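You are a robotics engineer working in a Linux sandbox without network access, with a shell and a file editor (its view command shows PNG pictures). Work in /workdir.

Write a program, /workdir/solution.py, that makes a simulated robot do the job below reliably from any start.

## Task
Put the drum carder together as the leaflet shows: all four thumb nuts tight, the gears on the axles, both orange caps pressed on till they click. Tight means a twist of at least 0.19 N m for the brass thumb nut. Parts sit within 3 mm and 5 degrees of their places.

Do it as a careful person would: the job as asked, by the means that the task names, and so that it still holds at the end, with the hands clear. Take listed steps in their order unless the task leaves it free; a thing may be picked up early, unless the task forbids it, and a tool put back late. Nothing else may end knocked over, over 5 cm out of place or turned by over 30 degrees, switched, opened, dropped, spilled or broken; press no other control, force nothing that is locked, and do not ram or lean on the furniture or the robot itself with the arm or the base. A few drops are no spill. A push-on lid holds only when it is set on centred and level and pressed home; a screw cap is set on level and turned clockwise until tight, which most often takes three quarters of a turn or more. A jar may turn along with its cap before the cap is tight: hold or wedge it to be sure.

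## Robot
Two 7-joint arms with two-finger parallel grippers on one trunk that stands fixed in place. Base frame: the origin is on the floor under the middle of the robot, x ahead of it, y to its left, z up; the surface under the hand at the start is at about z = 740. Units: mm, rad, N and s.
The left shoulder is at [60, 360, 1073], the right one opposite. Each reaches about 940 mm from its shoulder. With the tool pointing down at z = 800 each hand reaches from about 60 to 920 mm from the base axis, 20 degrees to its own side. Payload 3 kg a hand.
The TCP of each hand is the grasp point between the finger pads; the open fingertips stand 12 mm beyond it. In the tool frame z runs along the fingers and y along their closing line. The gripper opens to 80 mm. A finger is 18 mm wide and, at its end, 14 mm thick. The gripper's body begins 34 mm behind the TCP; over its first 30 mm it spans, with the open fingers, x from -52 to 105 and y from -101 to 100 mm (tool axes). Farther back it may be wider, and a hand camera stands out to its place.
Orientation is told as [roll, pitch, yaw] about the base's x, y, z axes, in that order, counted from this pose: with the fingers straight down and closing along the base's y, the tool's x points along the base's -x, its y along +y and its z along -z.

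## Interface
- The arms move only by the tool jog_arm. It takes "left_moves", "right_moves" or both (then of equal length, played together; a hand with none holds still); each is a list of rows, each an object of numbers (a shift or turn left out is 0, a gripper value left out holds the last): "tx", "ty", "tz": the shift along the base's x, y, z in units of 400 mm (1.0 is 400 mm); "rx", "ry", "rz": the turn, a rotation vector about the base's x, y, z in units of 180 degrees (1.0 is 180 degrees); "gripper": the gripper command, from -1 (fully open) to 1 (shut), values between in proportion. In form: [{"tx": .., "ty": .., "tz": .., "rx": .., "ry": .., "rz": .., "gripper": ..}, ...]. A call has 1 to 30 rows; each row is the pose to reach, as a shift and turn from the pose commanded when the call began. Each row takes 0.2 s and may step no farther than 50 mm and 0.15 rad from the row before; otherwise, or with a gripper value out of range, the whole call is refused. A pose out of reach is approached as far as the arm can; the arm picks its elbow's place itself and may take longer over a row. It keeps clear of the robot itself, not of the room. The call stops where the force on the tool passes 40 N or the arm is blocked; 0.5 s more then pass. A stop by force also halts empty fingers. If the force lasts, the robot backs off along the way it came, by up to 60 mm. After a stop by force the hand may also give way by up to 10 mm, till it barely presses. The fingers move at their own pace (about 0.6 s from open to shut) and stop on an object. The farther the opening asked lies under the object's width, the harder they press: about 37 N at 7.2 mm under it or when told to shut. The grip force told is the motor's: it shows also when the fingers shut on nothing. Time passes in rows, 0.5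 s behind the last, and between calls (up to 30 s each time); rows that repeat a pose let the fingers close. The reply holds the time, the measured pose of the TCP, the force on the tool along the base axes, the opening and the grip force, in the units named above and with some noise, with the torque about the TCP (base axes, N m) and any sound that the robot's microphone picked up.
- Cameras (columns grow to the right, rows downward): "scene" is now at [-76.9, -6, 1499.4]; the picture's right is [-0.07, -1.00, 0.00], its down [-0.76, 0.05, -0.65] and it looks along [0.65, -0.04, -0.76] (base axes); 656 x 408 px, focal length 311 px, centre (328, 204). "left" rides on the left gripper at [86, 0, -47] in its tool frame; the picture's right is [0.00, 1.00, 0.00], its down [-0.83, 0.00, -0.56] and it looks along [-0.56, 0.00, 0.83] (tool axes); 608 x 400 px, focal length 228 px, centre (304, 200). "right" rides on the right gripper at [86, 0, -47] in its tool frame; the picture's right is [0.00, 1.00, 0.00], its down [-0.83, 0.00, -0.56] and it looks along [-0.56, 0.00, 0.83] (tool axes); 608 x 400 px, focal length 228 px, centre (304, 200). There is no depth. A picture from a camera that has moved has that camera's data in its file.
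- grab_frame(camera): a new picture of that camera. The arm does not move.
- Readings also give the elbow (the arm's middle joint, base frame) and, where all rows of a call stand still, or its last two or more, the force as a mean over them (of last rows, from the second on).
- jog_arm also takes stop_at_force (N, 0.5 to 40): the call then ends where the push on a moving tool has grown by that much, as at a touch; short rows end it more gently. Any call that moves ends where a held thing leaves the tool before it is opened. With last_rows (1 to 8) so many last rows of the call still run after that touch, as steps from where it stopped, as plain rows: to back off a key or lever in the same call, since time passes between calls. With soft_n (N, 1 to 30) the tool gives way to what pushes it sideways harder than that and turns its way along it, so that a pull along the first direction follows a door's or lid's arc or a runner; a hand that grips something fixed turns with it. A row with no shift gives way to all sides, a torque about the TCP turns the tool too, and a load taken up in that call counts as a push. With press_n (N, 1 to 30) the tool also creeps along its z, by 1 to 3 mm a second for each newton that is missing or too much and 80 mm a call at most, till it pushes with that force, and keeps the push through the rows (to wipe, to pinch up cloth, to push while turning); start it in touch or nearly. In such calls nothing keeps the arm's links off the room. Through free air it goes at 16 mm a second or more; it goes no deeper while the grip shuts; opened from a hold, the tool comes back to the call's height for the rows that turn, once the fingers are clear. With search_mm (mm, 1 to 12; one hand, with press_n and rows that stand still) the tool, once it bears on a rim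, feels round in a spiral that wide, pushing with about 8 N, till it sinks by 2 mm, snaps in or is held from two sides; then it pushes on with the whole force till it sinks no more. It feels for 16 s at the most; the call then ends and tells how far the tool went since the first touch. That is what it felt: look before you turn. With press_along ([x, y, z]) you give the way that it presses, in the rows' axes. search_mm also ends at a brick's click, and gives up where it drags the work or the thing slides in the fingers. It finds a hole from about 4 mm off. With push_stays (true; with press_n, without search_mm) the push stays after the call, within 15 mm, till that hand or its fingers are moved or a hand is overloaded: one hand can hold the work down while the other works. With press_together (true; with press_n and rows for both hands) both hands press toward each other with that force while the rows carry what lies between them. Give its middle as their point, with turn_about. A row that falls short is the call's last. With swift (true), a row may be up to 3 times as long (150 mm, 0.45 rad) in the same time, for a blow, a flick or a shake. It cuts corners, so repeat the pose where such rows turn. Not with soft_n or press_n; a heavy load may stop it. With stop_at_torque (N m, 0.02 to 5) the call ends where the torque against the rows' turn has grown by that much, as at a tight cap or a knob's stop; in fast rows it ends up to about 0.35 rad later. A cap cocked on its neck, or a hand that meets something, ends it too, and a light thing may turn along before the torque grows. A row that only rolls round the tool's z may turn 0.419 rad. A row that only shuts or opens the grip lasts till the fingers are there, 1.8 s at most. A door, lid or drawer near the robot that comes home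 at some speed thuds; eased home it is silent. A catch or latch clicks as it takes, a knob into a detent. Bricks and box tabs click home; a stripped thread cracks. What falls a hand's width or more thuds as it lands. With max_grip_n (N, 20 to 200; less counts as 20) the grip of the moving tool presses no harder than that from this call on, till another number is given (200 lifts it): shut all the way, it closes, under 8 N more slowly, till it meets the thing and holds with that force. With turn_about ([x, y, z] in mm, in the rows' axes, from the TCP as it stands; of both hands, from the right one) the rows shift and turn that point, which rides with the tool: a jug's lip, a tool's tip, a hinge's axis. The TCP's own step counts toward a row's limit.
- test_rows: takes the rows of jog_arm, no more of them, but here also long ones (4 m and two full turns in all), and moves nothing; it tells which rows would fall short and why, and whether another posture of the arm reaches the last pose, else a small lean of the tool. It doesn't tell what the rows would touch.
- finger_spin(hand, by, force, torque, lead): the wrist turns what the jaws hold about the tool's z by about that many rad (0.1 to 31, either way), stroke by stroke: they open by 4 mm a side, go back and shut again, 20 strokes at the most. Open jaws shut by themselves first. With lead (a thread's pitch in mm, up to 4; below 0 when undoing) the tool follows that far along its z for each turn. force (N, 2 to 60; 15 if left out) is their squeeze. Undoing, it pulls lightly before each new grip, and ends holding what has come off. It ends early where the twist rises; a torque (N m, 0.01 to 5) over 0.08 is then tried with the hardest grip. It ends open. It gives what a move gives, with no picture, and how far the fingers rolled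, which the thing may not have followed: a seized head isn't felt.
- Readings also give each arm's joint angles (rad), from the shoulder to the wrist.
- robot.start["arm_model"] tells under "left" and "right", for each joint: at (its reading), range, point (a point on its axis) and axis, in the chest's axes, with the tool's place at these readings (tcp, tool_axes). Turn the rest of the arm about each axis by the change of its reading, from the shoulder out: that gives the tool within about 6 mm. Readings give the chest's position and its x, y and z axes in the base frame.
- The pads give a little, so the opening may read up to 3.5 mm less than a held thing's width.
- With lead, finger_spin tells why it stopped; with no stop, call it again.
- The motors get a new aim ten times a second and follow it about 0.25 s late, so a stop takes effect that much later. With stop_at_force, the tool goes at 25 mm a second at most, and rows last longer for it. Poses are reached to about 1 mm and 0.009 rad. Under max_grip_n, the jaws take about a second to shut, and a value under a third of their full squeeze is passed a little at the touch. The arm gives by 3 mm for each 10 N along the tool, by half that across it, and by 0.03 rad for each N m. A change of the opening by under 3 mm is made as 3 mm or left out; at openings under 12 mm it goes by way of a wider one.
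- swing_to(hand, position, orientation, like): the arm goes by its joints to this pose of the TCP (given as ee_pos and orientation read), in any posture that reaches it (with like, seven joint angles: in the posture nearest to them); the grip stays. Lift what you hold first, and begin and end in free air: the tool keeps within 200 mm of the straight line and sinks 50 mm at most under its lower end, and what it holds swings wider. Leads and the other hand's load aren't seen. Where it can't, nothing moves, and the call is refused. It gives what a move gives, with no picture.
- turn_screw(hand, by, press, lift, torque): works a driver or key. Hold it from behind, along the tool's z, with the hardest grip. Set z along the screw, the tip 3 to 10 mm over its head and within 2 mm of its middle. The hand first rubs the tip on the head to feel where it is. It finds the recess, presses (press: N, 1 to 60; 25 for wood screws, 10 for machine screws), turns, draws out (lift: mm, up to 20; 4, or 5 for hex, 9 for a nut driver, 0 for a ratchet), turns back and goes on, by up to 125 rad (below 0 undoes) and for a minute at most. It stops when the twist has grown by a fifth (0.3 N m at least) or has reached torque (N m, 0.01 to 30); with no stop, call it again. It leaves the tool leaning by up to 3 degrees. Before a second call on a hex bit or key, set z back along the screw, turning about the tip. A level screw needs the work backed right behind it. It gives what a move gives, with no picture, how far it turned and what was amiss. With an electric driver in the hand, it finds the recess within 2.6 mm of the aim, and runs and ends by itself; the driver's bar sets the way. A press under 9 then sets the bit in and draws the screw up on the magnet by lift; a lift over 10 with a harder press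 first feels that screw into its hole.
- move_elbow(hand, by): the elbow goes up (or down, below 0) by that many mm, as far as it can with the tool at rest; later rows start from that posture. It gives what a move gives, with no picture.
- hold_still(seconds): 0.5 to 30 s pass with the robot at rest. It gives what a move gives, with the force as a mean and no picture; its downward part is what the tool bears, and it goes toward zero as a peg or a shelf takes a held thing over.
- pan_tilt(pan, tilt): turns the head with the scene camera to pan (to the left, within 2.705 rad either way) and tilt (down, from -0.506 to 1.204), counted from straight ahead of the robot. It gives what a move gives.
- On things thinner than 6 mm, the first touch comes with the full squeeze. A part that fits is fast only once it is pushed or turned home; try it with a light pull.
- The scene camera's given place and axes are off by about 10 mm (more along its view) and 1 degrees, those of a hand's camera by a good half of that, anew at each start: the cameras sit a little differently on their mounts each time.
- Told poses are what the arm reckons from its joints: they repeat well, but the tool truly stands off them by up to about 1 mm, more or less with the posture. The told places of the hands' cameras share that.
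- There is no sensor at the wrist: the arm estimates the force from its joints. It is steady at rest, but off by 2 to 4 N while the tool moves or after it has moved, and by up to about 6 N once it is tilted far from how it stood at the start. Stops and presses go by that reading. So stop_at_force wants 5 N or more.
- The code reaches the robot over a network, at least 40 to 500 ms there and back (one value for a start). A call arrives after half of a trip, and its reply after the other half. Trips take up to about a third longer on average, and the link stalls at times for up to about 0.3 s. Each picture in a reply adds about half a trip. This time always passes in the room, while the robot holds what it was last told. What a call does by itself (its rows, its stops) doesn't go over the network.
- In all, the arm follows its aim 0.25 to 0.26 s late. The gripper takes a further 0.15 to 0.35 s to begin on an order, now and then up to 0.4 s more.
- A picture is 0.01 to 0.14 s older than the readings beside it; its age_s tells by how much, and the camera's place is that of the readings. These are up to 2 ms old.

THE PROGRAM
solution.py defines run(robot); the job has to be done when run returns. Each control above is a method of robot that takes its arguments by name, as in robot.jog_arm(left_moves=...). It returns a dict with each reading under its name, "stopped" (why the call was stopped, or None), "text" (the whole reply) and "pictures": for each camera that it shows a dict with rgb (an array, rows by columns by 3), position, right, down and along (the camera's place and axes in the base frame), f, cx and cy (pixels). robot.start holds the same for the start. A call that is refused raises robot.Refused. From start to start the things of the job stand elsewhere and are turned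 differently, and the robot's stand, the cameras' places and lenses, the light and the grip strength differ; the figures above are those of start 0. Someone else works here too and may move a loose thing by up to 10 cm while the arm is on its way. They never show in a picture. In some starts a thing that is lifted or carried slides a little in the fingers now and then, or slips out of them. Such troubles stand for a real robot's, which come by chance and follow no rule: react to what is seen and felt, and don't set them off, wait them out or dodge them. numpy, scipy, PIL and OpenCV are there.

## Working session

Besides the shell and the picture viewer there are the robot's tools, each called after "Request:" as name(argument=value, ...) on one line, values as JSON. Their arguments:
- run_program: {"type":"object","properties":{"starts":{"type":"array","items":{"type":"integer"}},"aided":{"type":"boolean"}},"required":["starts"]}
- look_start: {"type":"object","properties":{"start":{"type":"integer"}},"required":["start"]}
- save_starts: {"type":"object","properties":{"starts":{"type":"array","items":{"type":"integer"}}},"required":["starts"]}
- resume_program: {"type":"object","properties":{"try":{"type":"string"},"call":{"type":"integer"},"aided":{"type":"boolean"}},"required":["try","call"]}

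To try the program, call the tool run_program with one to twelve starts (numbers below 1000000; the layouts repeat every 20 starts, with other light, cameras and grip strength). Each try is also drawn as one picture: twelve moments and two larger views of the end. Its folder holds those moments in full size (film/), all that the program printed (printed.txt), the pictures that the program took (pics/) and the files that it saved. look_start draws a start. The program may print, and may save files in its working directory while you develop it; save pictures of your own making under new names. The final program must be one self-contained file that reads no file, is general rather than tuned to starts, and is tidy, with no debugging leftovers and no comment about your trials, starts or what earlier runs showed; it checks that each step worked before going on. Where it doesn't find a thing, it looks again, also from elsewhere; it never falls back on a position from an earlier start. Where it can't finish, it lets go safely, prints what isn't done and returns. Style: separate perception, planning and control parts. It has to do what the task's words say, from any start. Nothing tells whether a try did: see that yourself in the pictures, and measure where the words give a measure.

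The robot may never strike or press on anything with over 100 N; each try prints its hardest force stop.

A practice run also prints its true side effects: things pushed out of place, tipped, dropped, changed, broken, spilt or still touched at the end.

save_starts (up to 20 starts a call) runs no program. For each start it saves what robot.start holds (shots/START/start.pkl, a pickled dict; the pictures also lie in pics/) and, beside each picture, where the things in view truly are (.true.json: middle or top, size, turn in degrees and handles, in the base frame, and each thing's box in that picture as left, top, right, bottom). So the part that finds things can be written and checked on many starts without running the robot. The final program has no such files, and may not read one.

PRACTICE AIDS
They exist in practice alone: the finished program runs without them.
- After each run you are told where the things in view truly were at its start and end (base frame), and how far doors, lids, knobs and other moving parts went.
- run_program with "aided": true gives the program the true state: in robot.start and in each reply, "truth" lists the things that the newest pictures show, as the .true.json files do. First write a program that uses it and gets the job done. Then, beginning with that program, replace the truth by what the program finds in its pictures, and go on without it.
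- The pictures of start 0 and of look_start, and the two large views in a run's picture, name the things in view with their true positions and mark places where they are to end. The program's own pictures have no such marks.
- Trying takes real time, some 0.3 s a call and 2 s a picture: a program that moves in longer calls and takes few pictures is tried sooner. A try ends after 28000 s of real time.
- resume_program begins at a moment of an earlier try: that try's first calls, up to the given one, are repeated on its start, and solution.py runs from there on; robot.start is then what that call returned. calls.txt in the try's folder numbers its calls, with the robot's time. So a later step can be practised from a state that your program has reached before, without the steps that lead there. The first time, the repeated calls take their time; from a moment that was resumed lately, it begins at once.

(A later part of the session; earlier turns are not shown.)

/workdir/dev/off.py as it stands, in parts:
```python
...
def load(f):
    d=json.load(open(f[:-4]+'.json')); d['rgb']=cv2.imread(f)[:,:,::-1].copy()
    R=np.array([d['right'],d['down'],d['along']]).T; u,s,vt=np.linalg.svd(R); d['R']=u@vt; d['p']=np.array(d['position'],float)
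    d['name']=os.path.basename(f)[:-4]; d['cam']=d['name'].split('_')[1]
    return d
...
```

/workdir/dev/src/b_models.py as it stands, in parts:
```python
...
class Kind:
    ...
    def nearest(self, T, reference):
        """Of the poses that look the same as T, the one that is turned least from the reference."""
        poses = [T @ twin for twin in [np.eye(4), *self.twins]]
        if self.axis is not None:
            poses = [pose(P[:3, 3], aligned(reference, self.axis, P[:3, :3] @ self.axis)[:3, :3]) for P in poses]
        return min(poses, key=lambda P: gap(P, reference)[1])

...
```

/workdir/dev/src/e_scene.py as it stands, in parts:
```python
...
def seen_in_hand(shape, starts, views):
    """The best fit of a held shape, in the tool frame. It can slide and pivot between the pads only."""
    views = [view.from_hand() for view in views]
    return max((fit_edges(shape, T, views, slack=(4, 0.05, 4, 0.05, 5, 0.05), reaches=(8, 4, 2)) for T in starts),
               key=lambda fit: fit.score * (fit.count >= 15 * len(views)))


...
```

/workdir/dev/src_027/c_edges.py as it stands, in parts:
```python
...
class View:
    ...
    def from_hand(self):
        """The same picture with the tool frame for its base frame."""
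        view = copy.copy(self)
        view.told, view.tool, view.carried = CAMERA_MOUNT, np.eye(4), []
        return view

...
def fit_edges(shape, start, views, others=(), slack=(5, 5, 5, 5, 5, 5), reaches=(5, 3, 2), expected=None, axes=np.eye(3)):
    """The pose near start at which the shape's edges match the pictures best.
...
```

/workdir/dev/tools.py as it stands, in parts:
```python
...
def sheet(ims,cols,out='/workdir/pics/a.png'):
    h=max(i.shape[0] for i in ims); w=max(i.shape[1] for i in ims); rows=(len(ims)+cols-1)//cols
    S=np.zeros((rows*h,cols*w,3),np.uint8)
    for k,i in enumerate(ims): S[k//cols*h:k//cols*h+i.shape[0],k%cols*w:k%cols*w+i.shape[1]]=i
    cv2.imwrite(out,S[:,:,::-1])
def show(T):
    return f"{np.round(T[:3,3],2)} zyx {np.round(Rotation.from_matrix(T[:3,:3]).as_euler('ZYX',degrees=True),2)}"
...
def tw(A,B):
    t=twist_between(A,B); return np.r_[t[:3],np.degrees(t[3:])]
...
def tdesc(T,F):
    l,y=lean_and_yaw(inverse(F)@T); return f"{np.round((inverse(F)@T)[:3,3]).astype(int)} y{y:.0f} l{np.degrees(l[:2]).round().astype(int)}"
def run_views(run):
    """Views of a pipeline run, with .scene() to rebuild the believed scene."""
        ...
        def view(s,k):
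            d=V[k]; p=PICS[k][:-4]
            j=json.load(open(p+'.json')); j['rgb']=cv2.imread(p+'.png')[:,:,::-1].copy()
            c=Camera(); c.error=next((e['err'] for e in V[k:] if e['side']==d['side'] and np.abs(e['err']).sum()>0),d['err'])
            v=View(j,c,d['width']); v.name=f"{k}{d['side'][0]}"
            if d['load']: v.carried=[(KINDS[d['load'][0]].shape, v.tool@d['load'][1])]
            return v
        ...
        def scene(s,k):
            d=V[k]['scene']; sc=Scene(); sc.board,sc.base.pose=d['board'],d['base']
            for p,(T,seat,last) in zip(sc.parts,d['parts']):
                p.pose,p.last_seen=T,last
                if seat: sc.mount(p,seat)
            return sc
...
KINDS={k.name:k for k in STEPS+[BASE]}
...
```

```bash
cd /workdir && ls -la /tmp/loads.pkl; for r in 204 205 207 217; do tail -n 1 runs/030_start$r/log.txt; grep -n "^.*== " runs/030_start$r/log.txt | awk '{print $2,$3,$5,$6}' | tr '\n' ';' | cut -c1-900; echo; done; ls -la --time-style=full-iso runs/030_start204 | head -20
cat > /tmp/e1.py <<'EOF'
exec(open('dev/tools.py').read())
L=pickle.load(open('/tmp/loads.pkl','rb'))
R={}
def sc(shape,T,views): return fit_edges(shape,T,[v.from_hand() for v in views],slack=(.01,)*6,reaches=(2,)).score
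for run,ref,later,name,T in L:
    if not later: continue
    V=R.setdefault(run,run_views(run)); kind=KINDS[name]; shape=kind.shape
    e=V[ref]; then=seen_in_hand(shape,[T],[e])
    out=[]
    for grp in ([later[:2]] if len(later)>1 else [])+[[k] for k in later[:3]]:
        vs=[V[k] for k in grp]
        now=seen_in_hand(shape,[T],vs)
        d=tw(then.pose,kind.nearest(now.pose,then.pose))[[0,2,4]]
        g1=now.score-sc(shape,then.pose,vs); g2=then.score-sc(shape,now.pose,[e])
        out.append('%s[%.1f %.1f %.1f] s%.2f g%.2f/%.2f'%('P' if len(grp)>1 else '',*d,now.score,g1,g2) if np.abs(d*[1,1,.5]).max()>1.0 else '.')
    if any(o!='.' for o in out): print(run[-3:],ref,name[:8],'%.2f'%then.score,np.round(tw(T,then.pose)[[0,2,4]],1),'|',' '.join(out))
    V.view.cache_clear()
EOF
OMP_NUM_THREADS=1 timeout 550 python /tmp/e1.py
```

```text
-rw-r--r-- 1 agent agent 29883 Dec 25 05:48 /tmp/loads.pkl
 2458.2 #1298 END
123.8 #69 side wall;177.0 #103 side wall;224.8 #137 feed chute;248.7 #149 feed chute;267.9 #159 feed chute;318.8 #189 feed chute;355.6 #220 small drum;395.7 #253 large drum;441.2 #285 bearing rail;491.4 #321 bearing rail;520.1 #340 bearing rail;561.6 #371 bearing rail;616.7 #408 drum guard;659.0 #439 brush bar;704.3 #472 thumb nut;741.6 #502 thumb nut;918.2 #565 thumb nut;954.0 #596 thumb nut;1129.6 #657 thumb nut;1152.2 #670 thumb nut;1169.8 #678 thumb nut;1238.2 #717 thumb nut;1291.4 #749 thumb nut;1507.3 #820 thumb nut;1551.5 #851 thumb nut;1582.3 #881 thumb nut;1738.4 #936 crank gear;1811.1 #980 white gear;2197.2 #1129 white gear;2252.9 #1171 white gear;2272.2 #1189 axle cap;2347.3 #1237 axle cap;

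11565.7 #10308    push [-0.4 -5.1 -0.  -0.3 -0.2 -0. ] F [-0.1  1.7 -3.4]
50.4 #34 side wall;126.0 #66 side wall;177.8 #100 feed chute;222.2 #131 feed chute;261.6 #162 small drum;277.6 #170 small drum;282.3 #173 small drum;327.1 #207 large drum;365.1 #239 bearing rail;426.2 #272 bearing rail;476.5 #303 bearing rail;526.3 #339 drum guard;570.8 #371 brush bar;622.0 #406 thumb nut;667.0 #439 thumb nut;831.1 #495 thumb nut;871.7 #527 thumb nut;1054.5 #590 thumb nut;1090.7 #620 thumb nut;1281.7 #685 thumb nut;1324.2 #717 thumb nut;1479.2 #772 crank gear;1554.3 #816 white gear;1735.1 #941 white gear;1797.2 #984 white gear;1816.8 #1002 axle cap;

 1885.0 #868  END
117.2 #64 side wall;170.9 #98 side wall;221.0 #133 feed chute;265.5 #166 small drum;276.3 #173 small drum;314.8 #205 large drum;360.6 #239 bearing rail;425.6 #272 bearing rail;475.6 #304 bearing rail;513.8 #337 drum guard;557.0 #369 brush bar;614.9 #404 thumb nut;652.4 #434 thumb nut;948.0 #529 thumb nut;986.1 #561 thumb nut;1147.5 #618 thumb nut;1184.7 #650 thumb nut;1401.2 #721 thumb nut;1449.3 #757 thumb nut;1614.3 #818 crank gear;1614.3 #818 crank gear;1654.6 #826 crank gear;1654.6 #826 crank gear;1697.0 #834 crank gear;1697.0 #834 crank gear;1739.5 #842 crank gear;1739.5 #842 crank gear;1782.0 #850 crank gear;1782.0 #850 crank gear;1824.5 #858 crank gear;1824.5 #858 crank gear;

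 1809.1 #935  END
180.6 #102 side wall;230.3 #134 side wall;268.3 #167 side wall;309.8 #200 feed chute;356.0 #233 small drum;401.2 #266 large drum;438.6 #298 bearing rail;487.4 #332 bearing rail;518.5 #353 bearing rail;580.9 #387 drum guard;641.8 #440 drum guard;687.9 #474 brush bar;727.1 #509 thumb nut;767.2 #541 thumb nut;963.1 #610 thumb nut;1000.1 #642 thumb nut;1190.6 #705 thumb nut;1234.8 #742 thumb nut;1414.7 #803 thumb nut;1447.0 #833 thumb nut;1501.1 #869 thumb nut;1511.8 #877 thumb nut;1511.8 #877 thumb nut;1549.8 #885 thumb nut;1549.8 #885 thumb nut;1587.6 #893 thumb nut;1587.6 #893 thumb nut;1624.4 #901 thumb nut;1624.4 #901 thumb nut;1661.9 #909 thumb nut;1661.9 #909 thumb nut;1699.5 #917 thumb nut;1699.5 #917 thumb nut;1738.6 #925 thumb nut;1738.6 #925 thumb nut;1776.9 #933 thumb nut;

total 3144
drwxr-xr-x  4 agent agent    4096 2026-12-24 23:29:56.568520245 +0000 .
drwxr-xr-x 46 agent agent    4096 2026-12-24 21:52:19.324783288 +0000 ..
-rw-r--r--  1 agent agent   27790 1970-01-01 00:00:00.000000000 +0000 calls.txt
drwxr-xr-x  2 agent agent    4096 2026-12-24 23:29:56.460520250 +0000 film
-rw-r--r--  1 agent agent 1583208 1970-01-01 00:00:00.000000000 +0000 film.png
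-rw-r--r--  1 agent agent   45765 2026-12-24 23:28:00.529957028 +0000 log.txt
drwxr-xr-x  2 agent agent   28672 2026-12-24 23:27:15.369826013 +0000 pics
-rw-r--r--  1 agent agent      70 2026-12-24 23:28:00.529957028 +0000 printed.txt
-rw-r--r--  1 agent agent  129077 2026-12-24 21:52:19.044863133 +0000 solution.py
-rw-r--r--  1 agent agent 1367338 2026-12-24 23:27:15.376527484 +0000 views.pkl
204 19 thumb nu 0.79 [ 1.1  0.4 -2. ] | P[-2.3 1.4 -1.4] s0.82 g0.05/0.04 [-2.1 1.2 -1.2] s0.83 g0.06/0.04 [-2.1 1.3 -1.1] s0.83 g0.06/0.03 [-2.6 1.7 -1.4] s0.85 g0.08/0.03
204 76 small dr 0.70 [ 0.3  0.9 -0. ] | P[0.0 1.1 1.9] s0.74 g0.06/-0.03 [0.0 1.3 2.2] s0.75 g0.09/-0.03 [0.1 1.1 1.9] s0.73 g0.03/-0.01 .
204 123 bearing  0.94 [ 0.1  1.9 -0.1] | P[1.7 4.3 6.1] s0.88 g0.61/0.67 [0.8 1.2 3.7] s0.53 g0.26/0.50 [1.6 4.2 6.0] s0.92 g0.66/0.66 [1.5 4.3 6.0] s0.94 g0.66/0.67
204 145 brush ba 0.66 [ 1.9 -1.2  2. ] | P[-0.9 3.3 -3.7] s0.79 g0.31/0.17 [-0.8 3.0 -3.3] s0.79 g0.30/0.17 [-1.1 3.0 -3.0] s0.66 g0.18/0.21 [-0.9 3.0 -3.4] s0.78 g0.28/0.17
204 155 thumb nu 0.96 [ 2.7 -0.8  1.8] | P[1.5 -0.9 1.1] s0.92 g0.03/0.02 [2.3 -1.4 1.6] s0.93 g0.08/0.06 . [1.6 -1.1 0.5] s0.92 g0.08/0.03
204 194 thumb nu 0.76 [ 1.8 -0.  -3.5] | P[-0.8 -0.6 -6.4] s0.73 g0.15/0.10 [-0.6 -0.7 -6.3] s0.73 g0.12/0.10 [-1.3 -0.2 -6.2] s0.72 g0.17/0.11 [-3.3 2.0 1.3] s0.80 g0.24/0.17
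204 224 thumb nu 0.77 [ 1.4  0.1 -1. ] | P[-3.1 2.3 -3.7] s0.80 g0.01/0.09 [-2.9 2.2 -3.7] s0.80 g0.00/0.08 [-2.8 2.1 -3.3] s0.80 g0.01/0.09 [-2.7 2.1 -3.6] s0.81 g0.01/0.08
204 262 white ge 0.87 [-0.5  0.9  0.8] | . [1.6 -0.6 -0.0] s0.83 g0.00/0.04 . .
204 270 white ge 0.55 [ 3.6 -6.1  0. ] | P[-7.1 10.3 -0.0] s0.86 g0.43/0.11 [-7.0 10.2 -0.0] s0.83 g0.34/0.10 [-7.6 10.7 -0.0] s0.85 g0.47/0.09 [-7.4 10.6 -0.0] s0.81 g0.38/0.10
204 275 white ge 0.47 [ 2.2 -4.8  0.1] | P[-6.5 9.5 -0.0] s0.86 g0.45/-0.03 [-6.7 9.7 -0.0] s0.83 g0.47/-0.03 [-6.4 9.5 -0.0] s0.83 g0.38/-0.02 [-6.6 9.6 -0.0] s0.83 g0.36/-0.04
204 280 white ge 0.54 [1.3 2.2 0. ] | P[-4.2 1.9 0.0] s0.80 g0.25/0.10 [-4.1 1.8 0.0] s0.76 g0.24/0.11 [-3.7 1.1 0.0] s0.79 g0.21/0.11 [-3.4 0.6 0.0] s0.77 g0.22/0.10
204 292 white ge 0.93 [1.5 0.5 0.1] | . [-1.6 1.1 0.0] s0.90 g0.01/0.04 . .
204 311 axle cap 0.86 [0.1 1.4 3.9] | . . . [0.9 -0.5 -8.2] s0.77 g-0.10/0.17
204 333 axle cap 0.62 [ 3.7 -2.3 -3.4] | [-4.6 3.7 4.9] s0.92 g0.27/0.02
205 39 feed chu 0.74 [-0.6  0.9 -1.1] | P[-1.1 0.3 -0.5] s0.61 g0.06/0.10 [-1.3 0.5 -0.8] s0.66 g0.05/0.09 [-1.5 0.5 -0.5] s0.62 g0.13/0.16 .
205 49 feed chu 0.87 [0.9 0.4 0. ] | . . . [-0.8 -1.5 -2.0] s0.85 g0.02/0.20
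205 70 large dr 0.64 [ 0.3 -0.5 -0.2] | P[-0.2 1.6 -0.0] s0.73 g0.18/0.14 [-0.1 1.5 -0.0] s0.70 g0.14/0.13 [0.1 1.4 -0.0] s0.66 g0.11/0.14 [-0.2 1.7 -0.0] s0.69 g0.17/0.17
205 80 bearing  0.83 [ 1.1  1.2 -0.6] | P[-2.6 -0.1 0.8] s0.92 g0.02/-0.01 [-2.6 0.6 0.3] s0.90 g0.02/0.04 [-1.6 -0.7 1.1] s0.89 g-0.01/0.05 [1.1 0.6 -0.9] s0.86 g0.00/0.02
205 90 bearing  0.65 [ 0.5  4.7 -3. ] | P[0.2 -3.0 2.3] s0.66 g-0.02/-0.01 [-0.2 -1.8 1.6] s0.61 g-0.07/0.03 [1.4 -6.7 4.5] s0.64 g-0.04/-0.02 .
205 100 bearing  0.97 [ 0.1  0.6 -0.1] | P[-1.5 0.8 -0.3] s0.94 g0.01/0.07 [-0.3 1.1 -0.8] s0.94 g0.03/0.11 [-2.2 0.4 0.3] s0.95 g0.00/0.03 [-1.3 -0.1 0.5] s0.95 g0.00/0.01
205 110 drum gua 0.77 [-2.1  1.9 -0.3] | P[1.2 -0.5 0.3] s0.87 g0.01/0.01 [1.1 -0.5 0.3] s0.85 g-0.01/0.03 [1.6 -0.7 0.4] s0.86 g0.00/0.04 [1.6 -0.7 0.4] s0.86 g-0.02/0.04
205 146 thumb nu 0.94 [ 3.8 -0.7  1.8] | P[-2.5 1.6 -4.0] s0.87 g-0.03/0.06 [-1.2 0.3 -6.0] s0.92 g0.02/0.22 [-2.4 1.6 -3.9] s0.88 g-0.03/0.07 [-2.5 1.7 -3.7] s0.85 g-0.06/0.07
205 162 thumb nu 0.76 [ 0.4  0.4 -2. ] | P[1.0 -0.8 2.3] s0.81 g0.07/-0.04 . [0.2 -0.4 2.3] s0.82 g0.11/-0.03 .
205 178 thumb nu 0.95 [ 3.9 -1.5  2.5] | P[-1.8 0.7 -2.3] s0.96 g0.10/0.10 [-2.0 0.8 -2.4] s0.98 g0.12/0.10 [-1.6 0.6 -2.2] s0.93 g0.08/0.11 [-1.8 0.7 -2.4] s0.98 g0.11/0.11
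205 206 white ge 0.86 [-0.1  0.4  0. ] | P[1.2 -0.5 -0.0] s0.85 g0.05/0.01 . [1.4 -0.7 0.0] s0.84 g0.06/0.02 [1.3 -0.6 0.0] s0.91 g0.05/0.03
205 210 white ge 0.53 [ 0.4 -2.2  0. ] | P[0.7 2.1 0.0] s0.83 g0.16/0.09 [0.8 2.0 0.0] s0.77 g0.13/0.08 [0.5 2.2 0.0] s0.89 g0.17/0.10 [0.8 2.0 0.0] s0.92 g0.19/0.09
205 218 white ge 0.58 [-0.1 -3.5 -0. ] | P[1.2 3.3 -0.0] s0.85 g0.23/0.08 [1.1 3.4 -0.0] s0.88 g0.24/0.08 [1.4 3.2 -0.0] s0.81 g0.21/0.08 [1.4 3.2 -0.0] s0.92 g0.24/0.08
205 223 white ge 0.55 [-1.5 -1.7 -0.1] | P[0.5 3.6 -0.0] s0.89 g0.16/0.08 [1.1 3.3 -0.0] s0.88 g0.16/0.07 [0.2 3.8 -0.0] s0.91 g0.16/0.07 [1.4 3.1 -0.0] s0.88 g0.18/0.07
207 19 thumb nu 0.86 [0.8 0.2 0.3] | P[2.1 -1.4 3.6] s0.92 g0.04/-0.07 [1.9 -1.3 3.2] s0.91 g0.04/-0.03 [1.9 -1.3 3.5] s0.91 g0.03/-0.07 [1.6 -1.2 3.3] s0.91 g0.06/-0.06
207 80 bearing  0.79 [-1.6  1.9  0. ] | . . . [1.3 0.1 0.7] s0.88 g0.03/0.02
207 90 bearing  0.71 [-3.3  5.2 -4.4] | P[1.3 -1.4 1.6] s0.77 g0.06/-0.04 . . .
207 100 bearing  0.98 [ 0.9  0.3 -0.2] | P[-0.0 3.4 -4.5] s0.96 g0.33/0.44 [0.1 0.8 -2.2] s0.90 g0.18/0.18 [-1.0 3.7 -4.4] s0.98 g0.43/0.49 [-1.0 3.2 -4.0] s0.97 g0.40/0.45
207 130 thumb nu 0.87 [-0.2  0.3 -2.1] | P[2.3 -1.4 3.4] s0.90 g0.02/-0.01 [1.4 -0.9 1.4] s0.85 g-0.04/0.03 [1.8 -1.1 3.3] s0.89 g0.01/-0.00 [2.1 -1.3 3.2] s0.90 g0.01/-0.00
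207 146 thumb nu 0.85 [-0.2  0.1 -0.9] | . [1.1 -0.7 1.7] s0.90 g0.04/-0.05 . .
207 162 thumb nu 0.85 [-0.4  0.9 -2.1] | P[1.6 -1.0 1.8] s0.85 g0.00/0.00 [1.1 -0.7 1.0] s0.84 g-0.00/0.01 [1.9 -1.2 2.3] s0.88 g0.02/-0.03 .
207 178 thumb nu 0.86 [ 3.  -1.1  0.4] | P[-2.9 1.8 -3.0] s0.85 g0.01/0.01 [-3.1 1.8 -3.4] s0.85 g0.03/0.00 [-2.8 1.8 -2.7] s0.86 g0.01/0.02 [-2.6 1.5 -3.1] s0.86 g-0.01/0.01
217 29 thumb nu 0.37 [ 2.2 -0.6 -4.9] | P[0.6 -0.0 7.2] s0.94 g0.20/0.12 [0.2 0.2 6.7] s0.95 g0.21/0.12 [0.6 -0.0 7.3] s0.94 g0.20/0.12 [0.3 0.0 5.9] s0.95 g0.17/0.11
217 51 side wal 0.77 [0.2 0.7 0.2] | P[-0.6 -1.4 -2.0] s0.72 g0.07/0.04 . [-0.6 -1.4 -2.0] s0.69 g0.00/0.04 [-0.6 -1.3 -2.0] s0.81 g0.12/0.04
217 91 large dr 0.67 [ 1.2  0.2 -0. ] | . [1.0 -0.8 0.0] s0.75 g0.02/-0.02 . .
217 101 bearing  0.97 [-0.4  0.8  0.3] | . [-1.0 0.7 -0.3] s0.92 g0.06/0.00 . [-1.1 0.3 0.2] s0.90 g0.03/0.00
217 118 bearing  0.67 [-4.4  5.  -5.3] | P[4.7 -3.9 3.7] s0.80 g0.13/0.03 [8.3 -7.6 7.4] s0.77 g0.11/0.08 [4.3 -3.5 3.3] s0.76 g0.08/0.08 [4.9 -4.3 4.5] s0.79 g0.13/0.10
217 142 drum gua 0.72 [-1.5  1.4 -0.4] | P[1.1 -0.5 0.2] s0.84 g0.02/-0.01 . [2.7 -1.2 0.6] s0.85 g0.02/0.07 [1.0 -0.5 0.1] s0.86 g0.00/0.03
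217 152 brush ba 0.89 [-1.9  1.4 -0.1] | P[-4.1 2.7 -0.3] s0.76 g0.18/0.28 [-3.7 1.9 -1.3] s0.73 g0.12/0.09 [-3.5 2.7 0.2] s0.79 g0.25/0.22 [-3.6 2.3 -0.4] s0.79 g0.23/0.25
217 164 thumb nu 0.87 [-0.2  1.  -2.7] | P[2.4 -1.4 4.0] s0.91 g0.07/-0.04 [2.1 -1.2 3.9] s0.92 g0.06/-0.04 [2.7 -1.6 4.2] s0.91 g0.07/-0.04 .
217 180 thumb nu 0.91 [ 0.9  0.1 -2.8] | P[1.9 -1.1 4.0] s0.91 g0.06/-0.00 [2.2 -1.2 4.1] s0.90 g0.05/-0.01 [1.5 -0.8 3.8] s0.92 g0.08/0.01 [2.0 -1.1 4.0] s0.90 g0.05/-0.00
217 196 thumb nu 0.87 [-0.2  1.5 -3.1] | P[2.5 -1.6 3.1] s0.88 g0.08/-0.01 [3.7 -2.3 3.6] s0.87 g0.09/0.03 [2.0 -1.4 2.8] s0.88 g0.06/0.00 [-6.5 1.7 -1.7] s0.46 g0.12/0.59
217 215 thumb nu 0.83 [ 0.   0.5 -2.5] | P[-1.9 2.5 0.8] s0.82 g0.44/0.45 [-1.3 2.1 0.8] s0.85 g0.45/0.48 [-2.1 2.6 0.9] s0.79 g0.42/0.43 [-2.1 2.6 0.8] s0.80 g0.51/0.43
217 225 thumb nu 0.87 [-0.3  0.8 -3.4] | P[8.1 -3.7 13.6] s0.72 g0.44/0.41 [7.8 -3.4 13.4] s0.71 g0.42/0.40 [7.4 -3.2 13.3] s0.66 g0.39/0.40 [9.7 -5.4 11.1] s0.62 g0.25/0.48
200 59 large dr 0.71 [1.8 0.2 5.8] | P[1.0 -1.1 -0.0] s0.69 g0.01/0.17 [1.4 -1.4 -0.0] s0.66 g0.01/0.19 . .
200 71 bearing  0.66 [-0.6 -1.3  1.2] | P[-1.1 2.0 -1.1] s0.82 g0.11/-0.01 [-1.1 1.3 -0.4] s0.80 g0.09/0.06 [-0.4 1.8 -1.2] s0.77 g0.06/0.09 .
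200 88 bearing  0.69 [-1.2 -0.8  1.1] | P[-1.2 1.6 -0.8] s0.81 g0.09/-0.04 . [-1.1 1.1 -0.4] s0.66 g-0.05/0.05 [-0.3 2.9 -2.1] s0.76 g0.08/0.06
200 108 bearing  0.67 [ 1.3 -2.   1.7] | P[-0.6 1.5 -1.5] s0.75 g0.06/-0.04 [-2.2 -1.3 2.8] s0.74 g0.08/-0.04 [1.4 -0.4 -0.3] s0.71 g-0.01/0.03 [-1.4 -2.5 3.6] s0.82 g0.06/0.01
200 195 thumb nu 0.92 [ 2.7 -0.7  1.1] | P[1.2 -0.6 -0.4] s0.93 g0.07/0.07 . [1.2 -0.7 -0.4] s0.93 g0.09/0.08 .
200 211 thumb nu 0.85 [ 1.9 -1.6  2.1] | P[-3.6 2.2 -4.5] s0.81 g0.00/0.08 [-3.6 2.1 -4.3] s0.80 g-0.01/0.07 [-3.6 2.1 -4.6] s0.83 g0.02/0.08 .
200 223 thumb nu 0.95 [ 2.9 -0.   1.1] | . . . [-1.3 0.8 -2.7] s0.77 g-0.14/0.18
201 19 thumb nu 0.82 [-0.5  1.2 -2.5] | . . . [2.0 -1.4 3.0] s0.85 g0.03/-0.02
201 131 bearing  0.68 [ 1.9 -2.   1.2] | P[-2.3 1.6 -0.2] s0.70 g0.06/0.04 . [-1.7 0.8 0.1] s0.63 g-0.03/0.02 .
201 171 thumb nu 0.94 [ 3.8 -1.3  1.2] | P[-1.3 0.8 -0.6] s0.92 g0.02/0.04 [-1.3 0.7 -0.7] s0.92 g0.02/0.02 [-2.9 1.8 -3.2] s0.89 g-0.01/0.09 [-1.5 0.9 -0.6] s0.95 g0.03/0.03
203 59 small dr 0.76 [0.6 1.  0.4] | P[0.1 1.0 2.0] s0.79 g0.01/0.04 . [0.1 1.0 1.8] s0.77 g-0.01/0.08 .
203 90 bearing  0.73 [ 0.4 -0.6  1.3] | P[-1.2 0.8 -0.2] s0.82 g0.04/-0.02 . . .
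203 137 thumb nu 0.82 [-0.6  0.3 -2.1] | P[1.4 -0.8 3.3] s0.91 g0.06/-0.09 [1.2 -0.7 3.5] s0.92 g0.10/-0.07 . [1.1 -0.6 3.2] s0.91 g0.08/-0.08
203 156 thumb nu 0.94 [ 2.5 -0.9  1.4] | P[-1.9 1.2 -3.2] s0.84 g-0.01/0.07 [-2.0 1.3 -3.3] s0.82 g-0.01/0.07 [-1.6 1.0 -2.7] s0.85 g-0.01/0.09 [-0.7 0.2 -4.7] s0.86 g0.05/0.18
203 172 thumb nu 0.87 [ 1.2  0.3 -1.8] | P[2.0 -1.3 3.5] s0.93 g0.05/-0.04 [1.7 -1.1 3.1] s0.92 g0.04/-0.03 [2.1 -1.3 3.5] s0.92 g0.04/-0.03 [1.9 -1.2 3.4] s0.94 g0.05/-0.03
```

```bash
cd /workdir && cat > /tmp/e2.py <<'EOF'
exec(open('dev/tools.py').read())
V=run_views('030_start217')
ims=[]
for k in (215,216,217,218,225,226,227,228):
    v=V[k]; im=v.rgb[150:290,234:374]; im=cv2.resize(im,None,fx=2.6,fy=2.6,interpolation=cv2.INTER_CUBIC)[::-1,::-1].copy(); cv2.putText(im,str(k),(3,12),0,.45,(255,255,0),1); ims.append(im)
    print(k,V.data[k]['width'],V.data[k]['load'] and show(V.data[k]['load'][1]),tdesc(v.tool,V.scene(k).carder))
sheet(ims,4)
EOF
python /tmp/e2.py; grep -n "" runs/030_start217/log.txt | sed -n '/#803 /,/#885 /p' | cut -c1-200 | sed -e 's/  */ /g'
```

```text
215 24.8 None [ -57 -287  -10] y-90 l[23 -1]
216 24.5 [ 0.36 -0.    8.23] zyx [  89.3     0.19 -164.93] [-215 -266   53] y-110 l[-14   5]
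217 24.5 [ 0.36 -0.    8.23] zyx [  89.3     0.19 -164.93] [-259 -251   53] y-110 l[-14   5]
218 24.5 [-0.73  0.   10.2 ] zyx [  89.3     0.21 -163.7 ] [-258 -249   19] y-110 l[-15   6]
225 24.5 None [-260 -253   -4] y161 l[3 9]
226 24.5 [0.18 0.   8.9 ] zyx [  0.     9.92 180.  ] [-110    4  145] y130 l[8 7]
227 24.5 [0.18 0.   8.9 ] zyx [  0.     9.92 180.  ] [-41  62 146] y130 l[8 7]
228 24.5 [7.4  0.   5.87] zyx [ -0.    23.02 180.  ] [-32  38 145] y90 l[23  0]
338: 1414.7 #803 carder True [-0.8 0.3 -0.2 -0.2] s0.85 v 211 
339: 1414.7 #803 trace 2 r0.90 [ 77.1 -34.1 93.8 -0.6 1.3 0. ] v 211
340: 1414.7 #803 MOUNTED thumb nut (76.0, -34.0, 93)
341: 1414.7 #803 == thumb nut
342: 1414.7 #803 PLAN thumb nut right pick [ -42 -286 11] y-91 l[21 0] o41 | put [-244 -251 15] y160 l[ 5 14] short 0.0 bs None SPARE 
343: 1423.3 #808 follow [-0.2 1.6 -1.3 -0.7 -1.2 -0.2] r0.91 v 213
344: 1424.7 #810 follow [ 0.1 0.2 -0. -0.4 -0.2 -0.3] r0.91 v 214
345: 1429.1 #812 grip 24.8 err [-0.2 -0.7 0. 0. 0.1 0.2]
346: 1434.9 #819 in hand [ 0. 0.5 -2.5] 0.83 [-1.9 3. -1.8] 0.82 [ 1.1 -2. -1.2] 0.84 v 217 SLID [-1.1 2. 1.2]
347: 1436.1 #821 in hand [-1.2 1.3 -2.9] 0.79 [-1.2 1.3 -3. ] 0.80 [-0.2 0.1 0. ] 0.79 v 218 
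348: 1439.2 #824 lined up [-0.2 0.1 11.7 0.1 0. 0.2] F [ 0.8 0.5 -0.3]
349: 1440.9 #825 letting go [-0.5 0.5 -0.1 0.1 0. 0.2] F [0.3 1.3 0.2]
350: 1447.0 #833 follow [ 1.3 1.1 0.2 0. -0. -0. ] r0.78 v 221
351: 1447.0 #833 == thumb nut
352: 1447.0 #833 PLAN thumb nut right pick [-245 -249 15] y160 l[3 9] o41 | put [-75 33 108] y130 l[8 6] short 0.0 bs None seat 
353: 1452.1 #837 follow [-0.2 0.6 -0.7 -0. 0. 0. ] r0.89 v 223
354: 1453.5 #839 follow [ 0. -0. -0.1 0. 0. -0. ] r0.88 v 224
355: 1457.9 #841 grip 24.5 err [-0.2 -0.9 0.6 0.1 -0.1 0.2]
356: 1463.9 #848 in hand [-0.3 0.8 -3.4] 0.87 [ 7.8 -2.8 10.2] 0.72 [ -7.3 3.2 -13.1] 0.86 v 227 SLID [ 7.2 -3. 13.1]
357: 1463.9 #848 carder True [0.3 0.1 0.3 0.1] s0.74 v 227 
358: 1463.9 #848 placing ('[-76 39 108] y90 l[23 0]', np.float64(0.0), (-76.0, 34.0, 93))
359: 1468.5 #852 in hand [ 3.1 -1.7 -0.2] 0.66 [ 3.3 -1.8 -0.3] 0.68 [ 0.1 -0.1 0.2] 0.62 v 229 
360: 1468.5 #852 carder True [ 0.1 -0.1 0.3 -0.1] s0.73 v 229 
361: 1470.7 #854 in hand [ 3.1 -1.7 -0.2] 0.66 [ 3.2 -1.7 -0.3] 0.65 [ 0.3 -0.2 0.1] 0.65 v 230 
362: 1470.7 #854 carder True [-0.1 0.1 0. 0.2] s0.70 v 230 
363: 1474.1 #857 lined up [ 0.1 -0.2 11.5 -0. -0.1 -0.1] F [ 0.4 1.1 -0.3]
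364: 1475.2 #858 CAUGHT [-0.9 0.1 9.1 -0. -0.1 -0.1] F [ 2. 0.5 -0.7]
365: 1482.7 #859 stopped: stopped in row 3 (right hand): it sank and bears again, or is held from two sides; the commanded pose is now the measured one
366: 1482.7 #859 felt [ 4.2 1.4 7.7 0.2 -0.2 -0.4] F [1.9 0.3 0. ]
367: 1483.9 #860 CAUGHT [ 4.2 1.4 7.7 0.2 -0.2 -0.4] F [ 1.3 -0.1 -0.3]
368: 1494.7 #861 stopped: stopped in row 3 (right hand): it sank and bears again, or is held from two sides; the commanded pose is now the measured one
369: 1494.7 #861 felt [10.6 6.7 -4.9 0.4 0.2 -0.3] F [-0.2 1.1 -1.1]
370: 1494.7 #861 letting go [10.6 6.7 -4.9 0.4 0.2 -0.3] F [-0.2 1.1 -1.1]
371: 1501.1 #869 carder True [-0. 0.2 0. -0. ] s0.73 v 233 
372: 1501.1 #869 trace 2 r0.18 [-65.1 38.6 95.4 -0.2 -1.3 -90.3] v 233
373: 1501.1 #869 trace 2 r0.19 [-65.3 37.4 95.8 -1.3 -1.8 -90.3] v 233
374: 1501.1 #869 == thumb nut
375: 1501.1 #869 FIND AGAIN thumb nut [755.9 -41.6 862.4]
376: 1511.8 #877 search thumb nut True cpu 7
377: 1511.8 #877 found [-102.3 90.3 6.4 0. 0.1 0. ] cpu 7
378: 1511.8 #877 == thumb nut
379: 1511.8 #877 planner cpu 19 False
380: 1511.8 #877 !! SETBACK in advance : no way is found to take the thumb nut
381: 1511.8 #877 == thumb nut
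382: 1511.8 #877 FIND AGAIN thumb nut [818.9 -6.1 753.6]
383: 1549.8 #885 search thumb nut True cpu 7
```

View /workdir/pics/a.png

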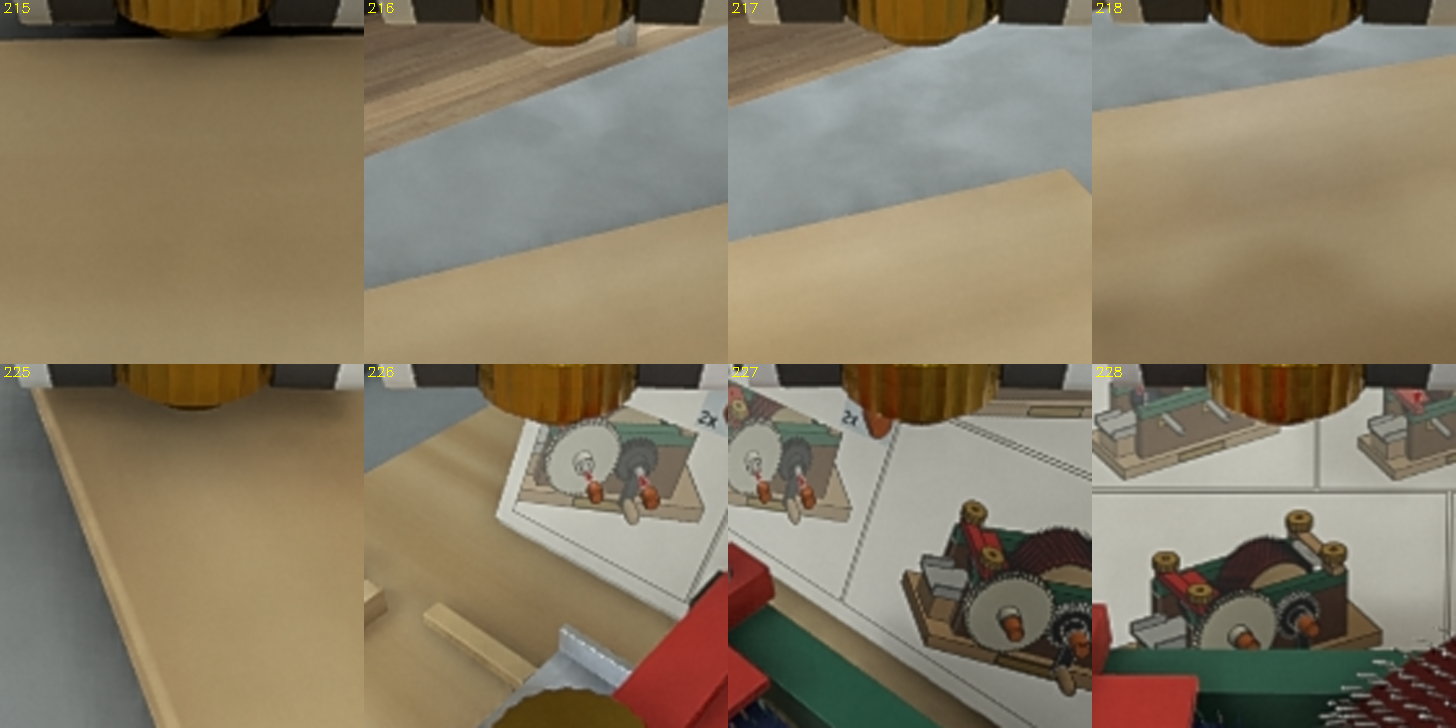

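```bash
cd /workdir && cat > /tmp/e2.py <<'EOF'
exec(open('dev/tools.py').read())
V=run_views('030_start217')
ims=[]
for k in (215,216,218,225,226,228):
    v=V[k]; im=v.rgb[265:365,254:354]; im=cv2.resize(im,None,fx=4,fy=4,interpolation=cv2.INTER_CUBIC)[::-1,::-1].copy(); im=(255*(im/255.)**0.7).astype(np.uint8); cv2.putText(im,str(k),(3,12),0,.45,(255,255,0),1); ims.append(im)
sheet(ims,3)
EOF
python /tmp/e2.py
```

```text
(no output)
```

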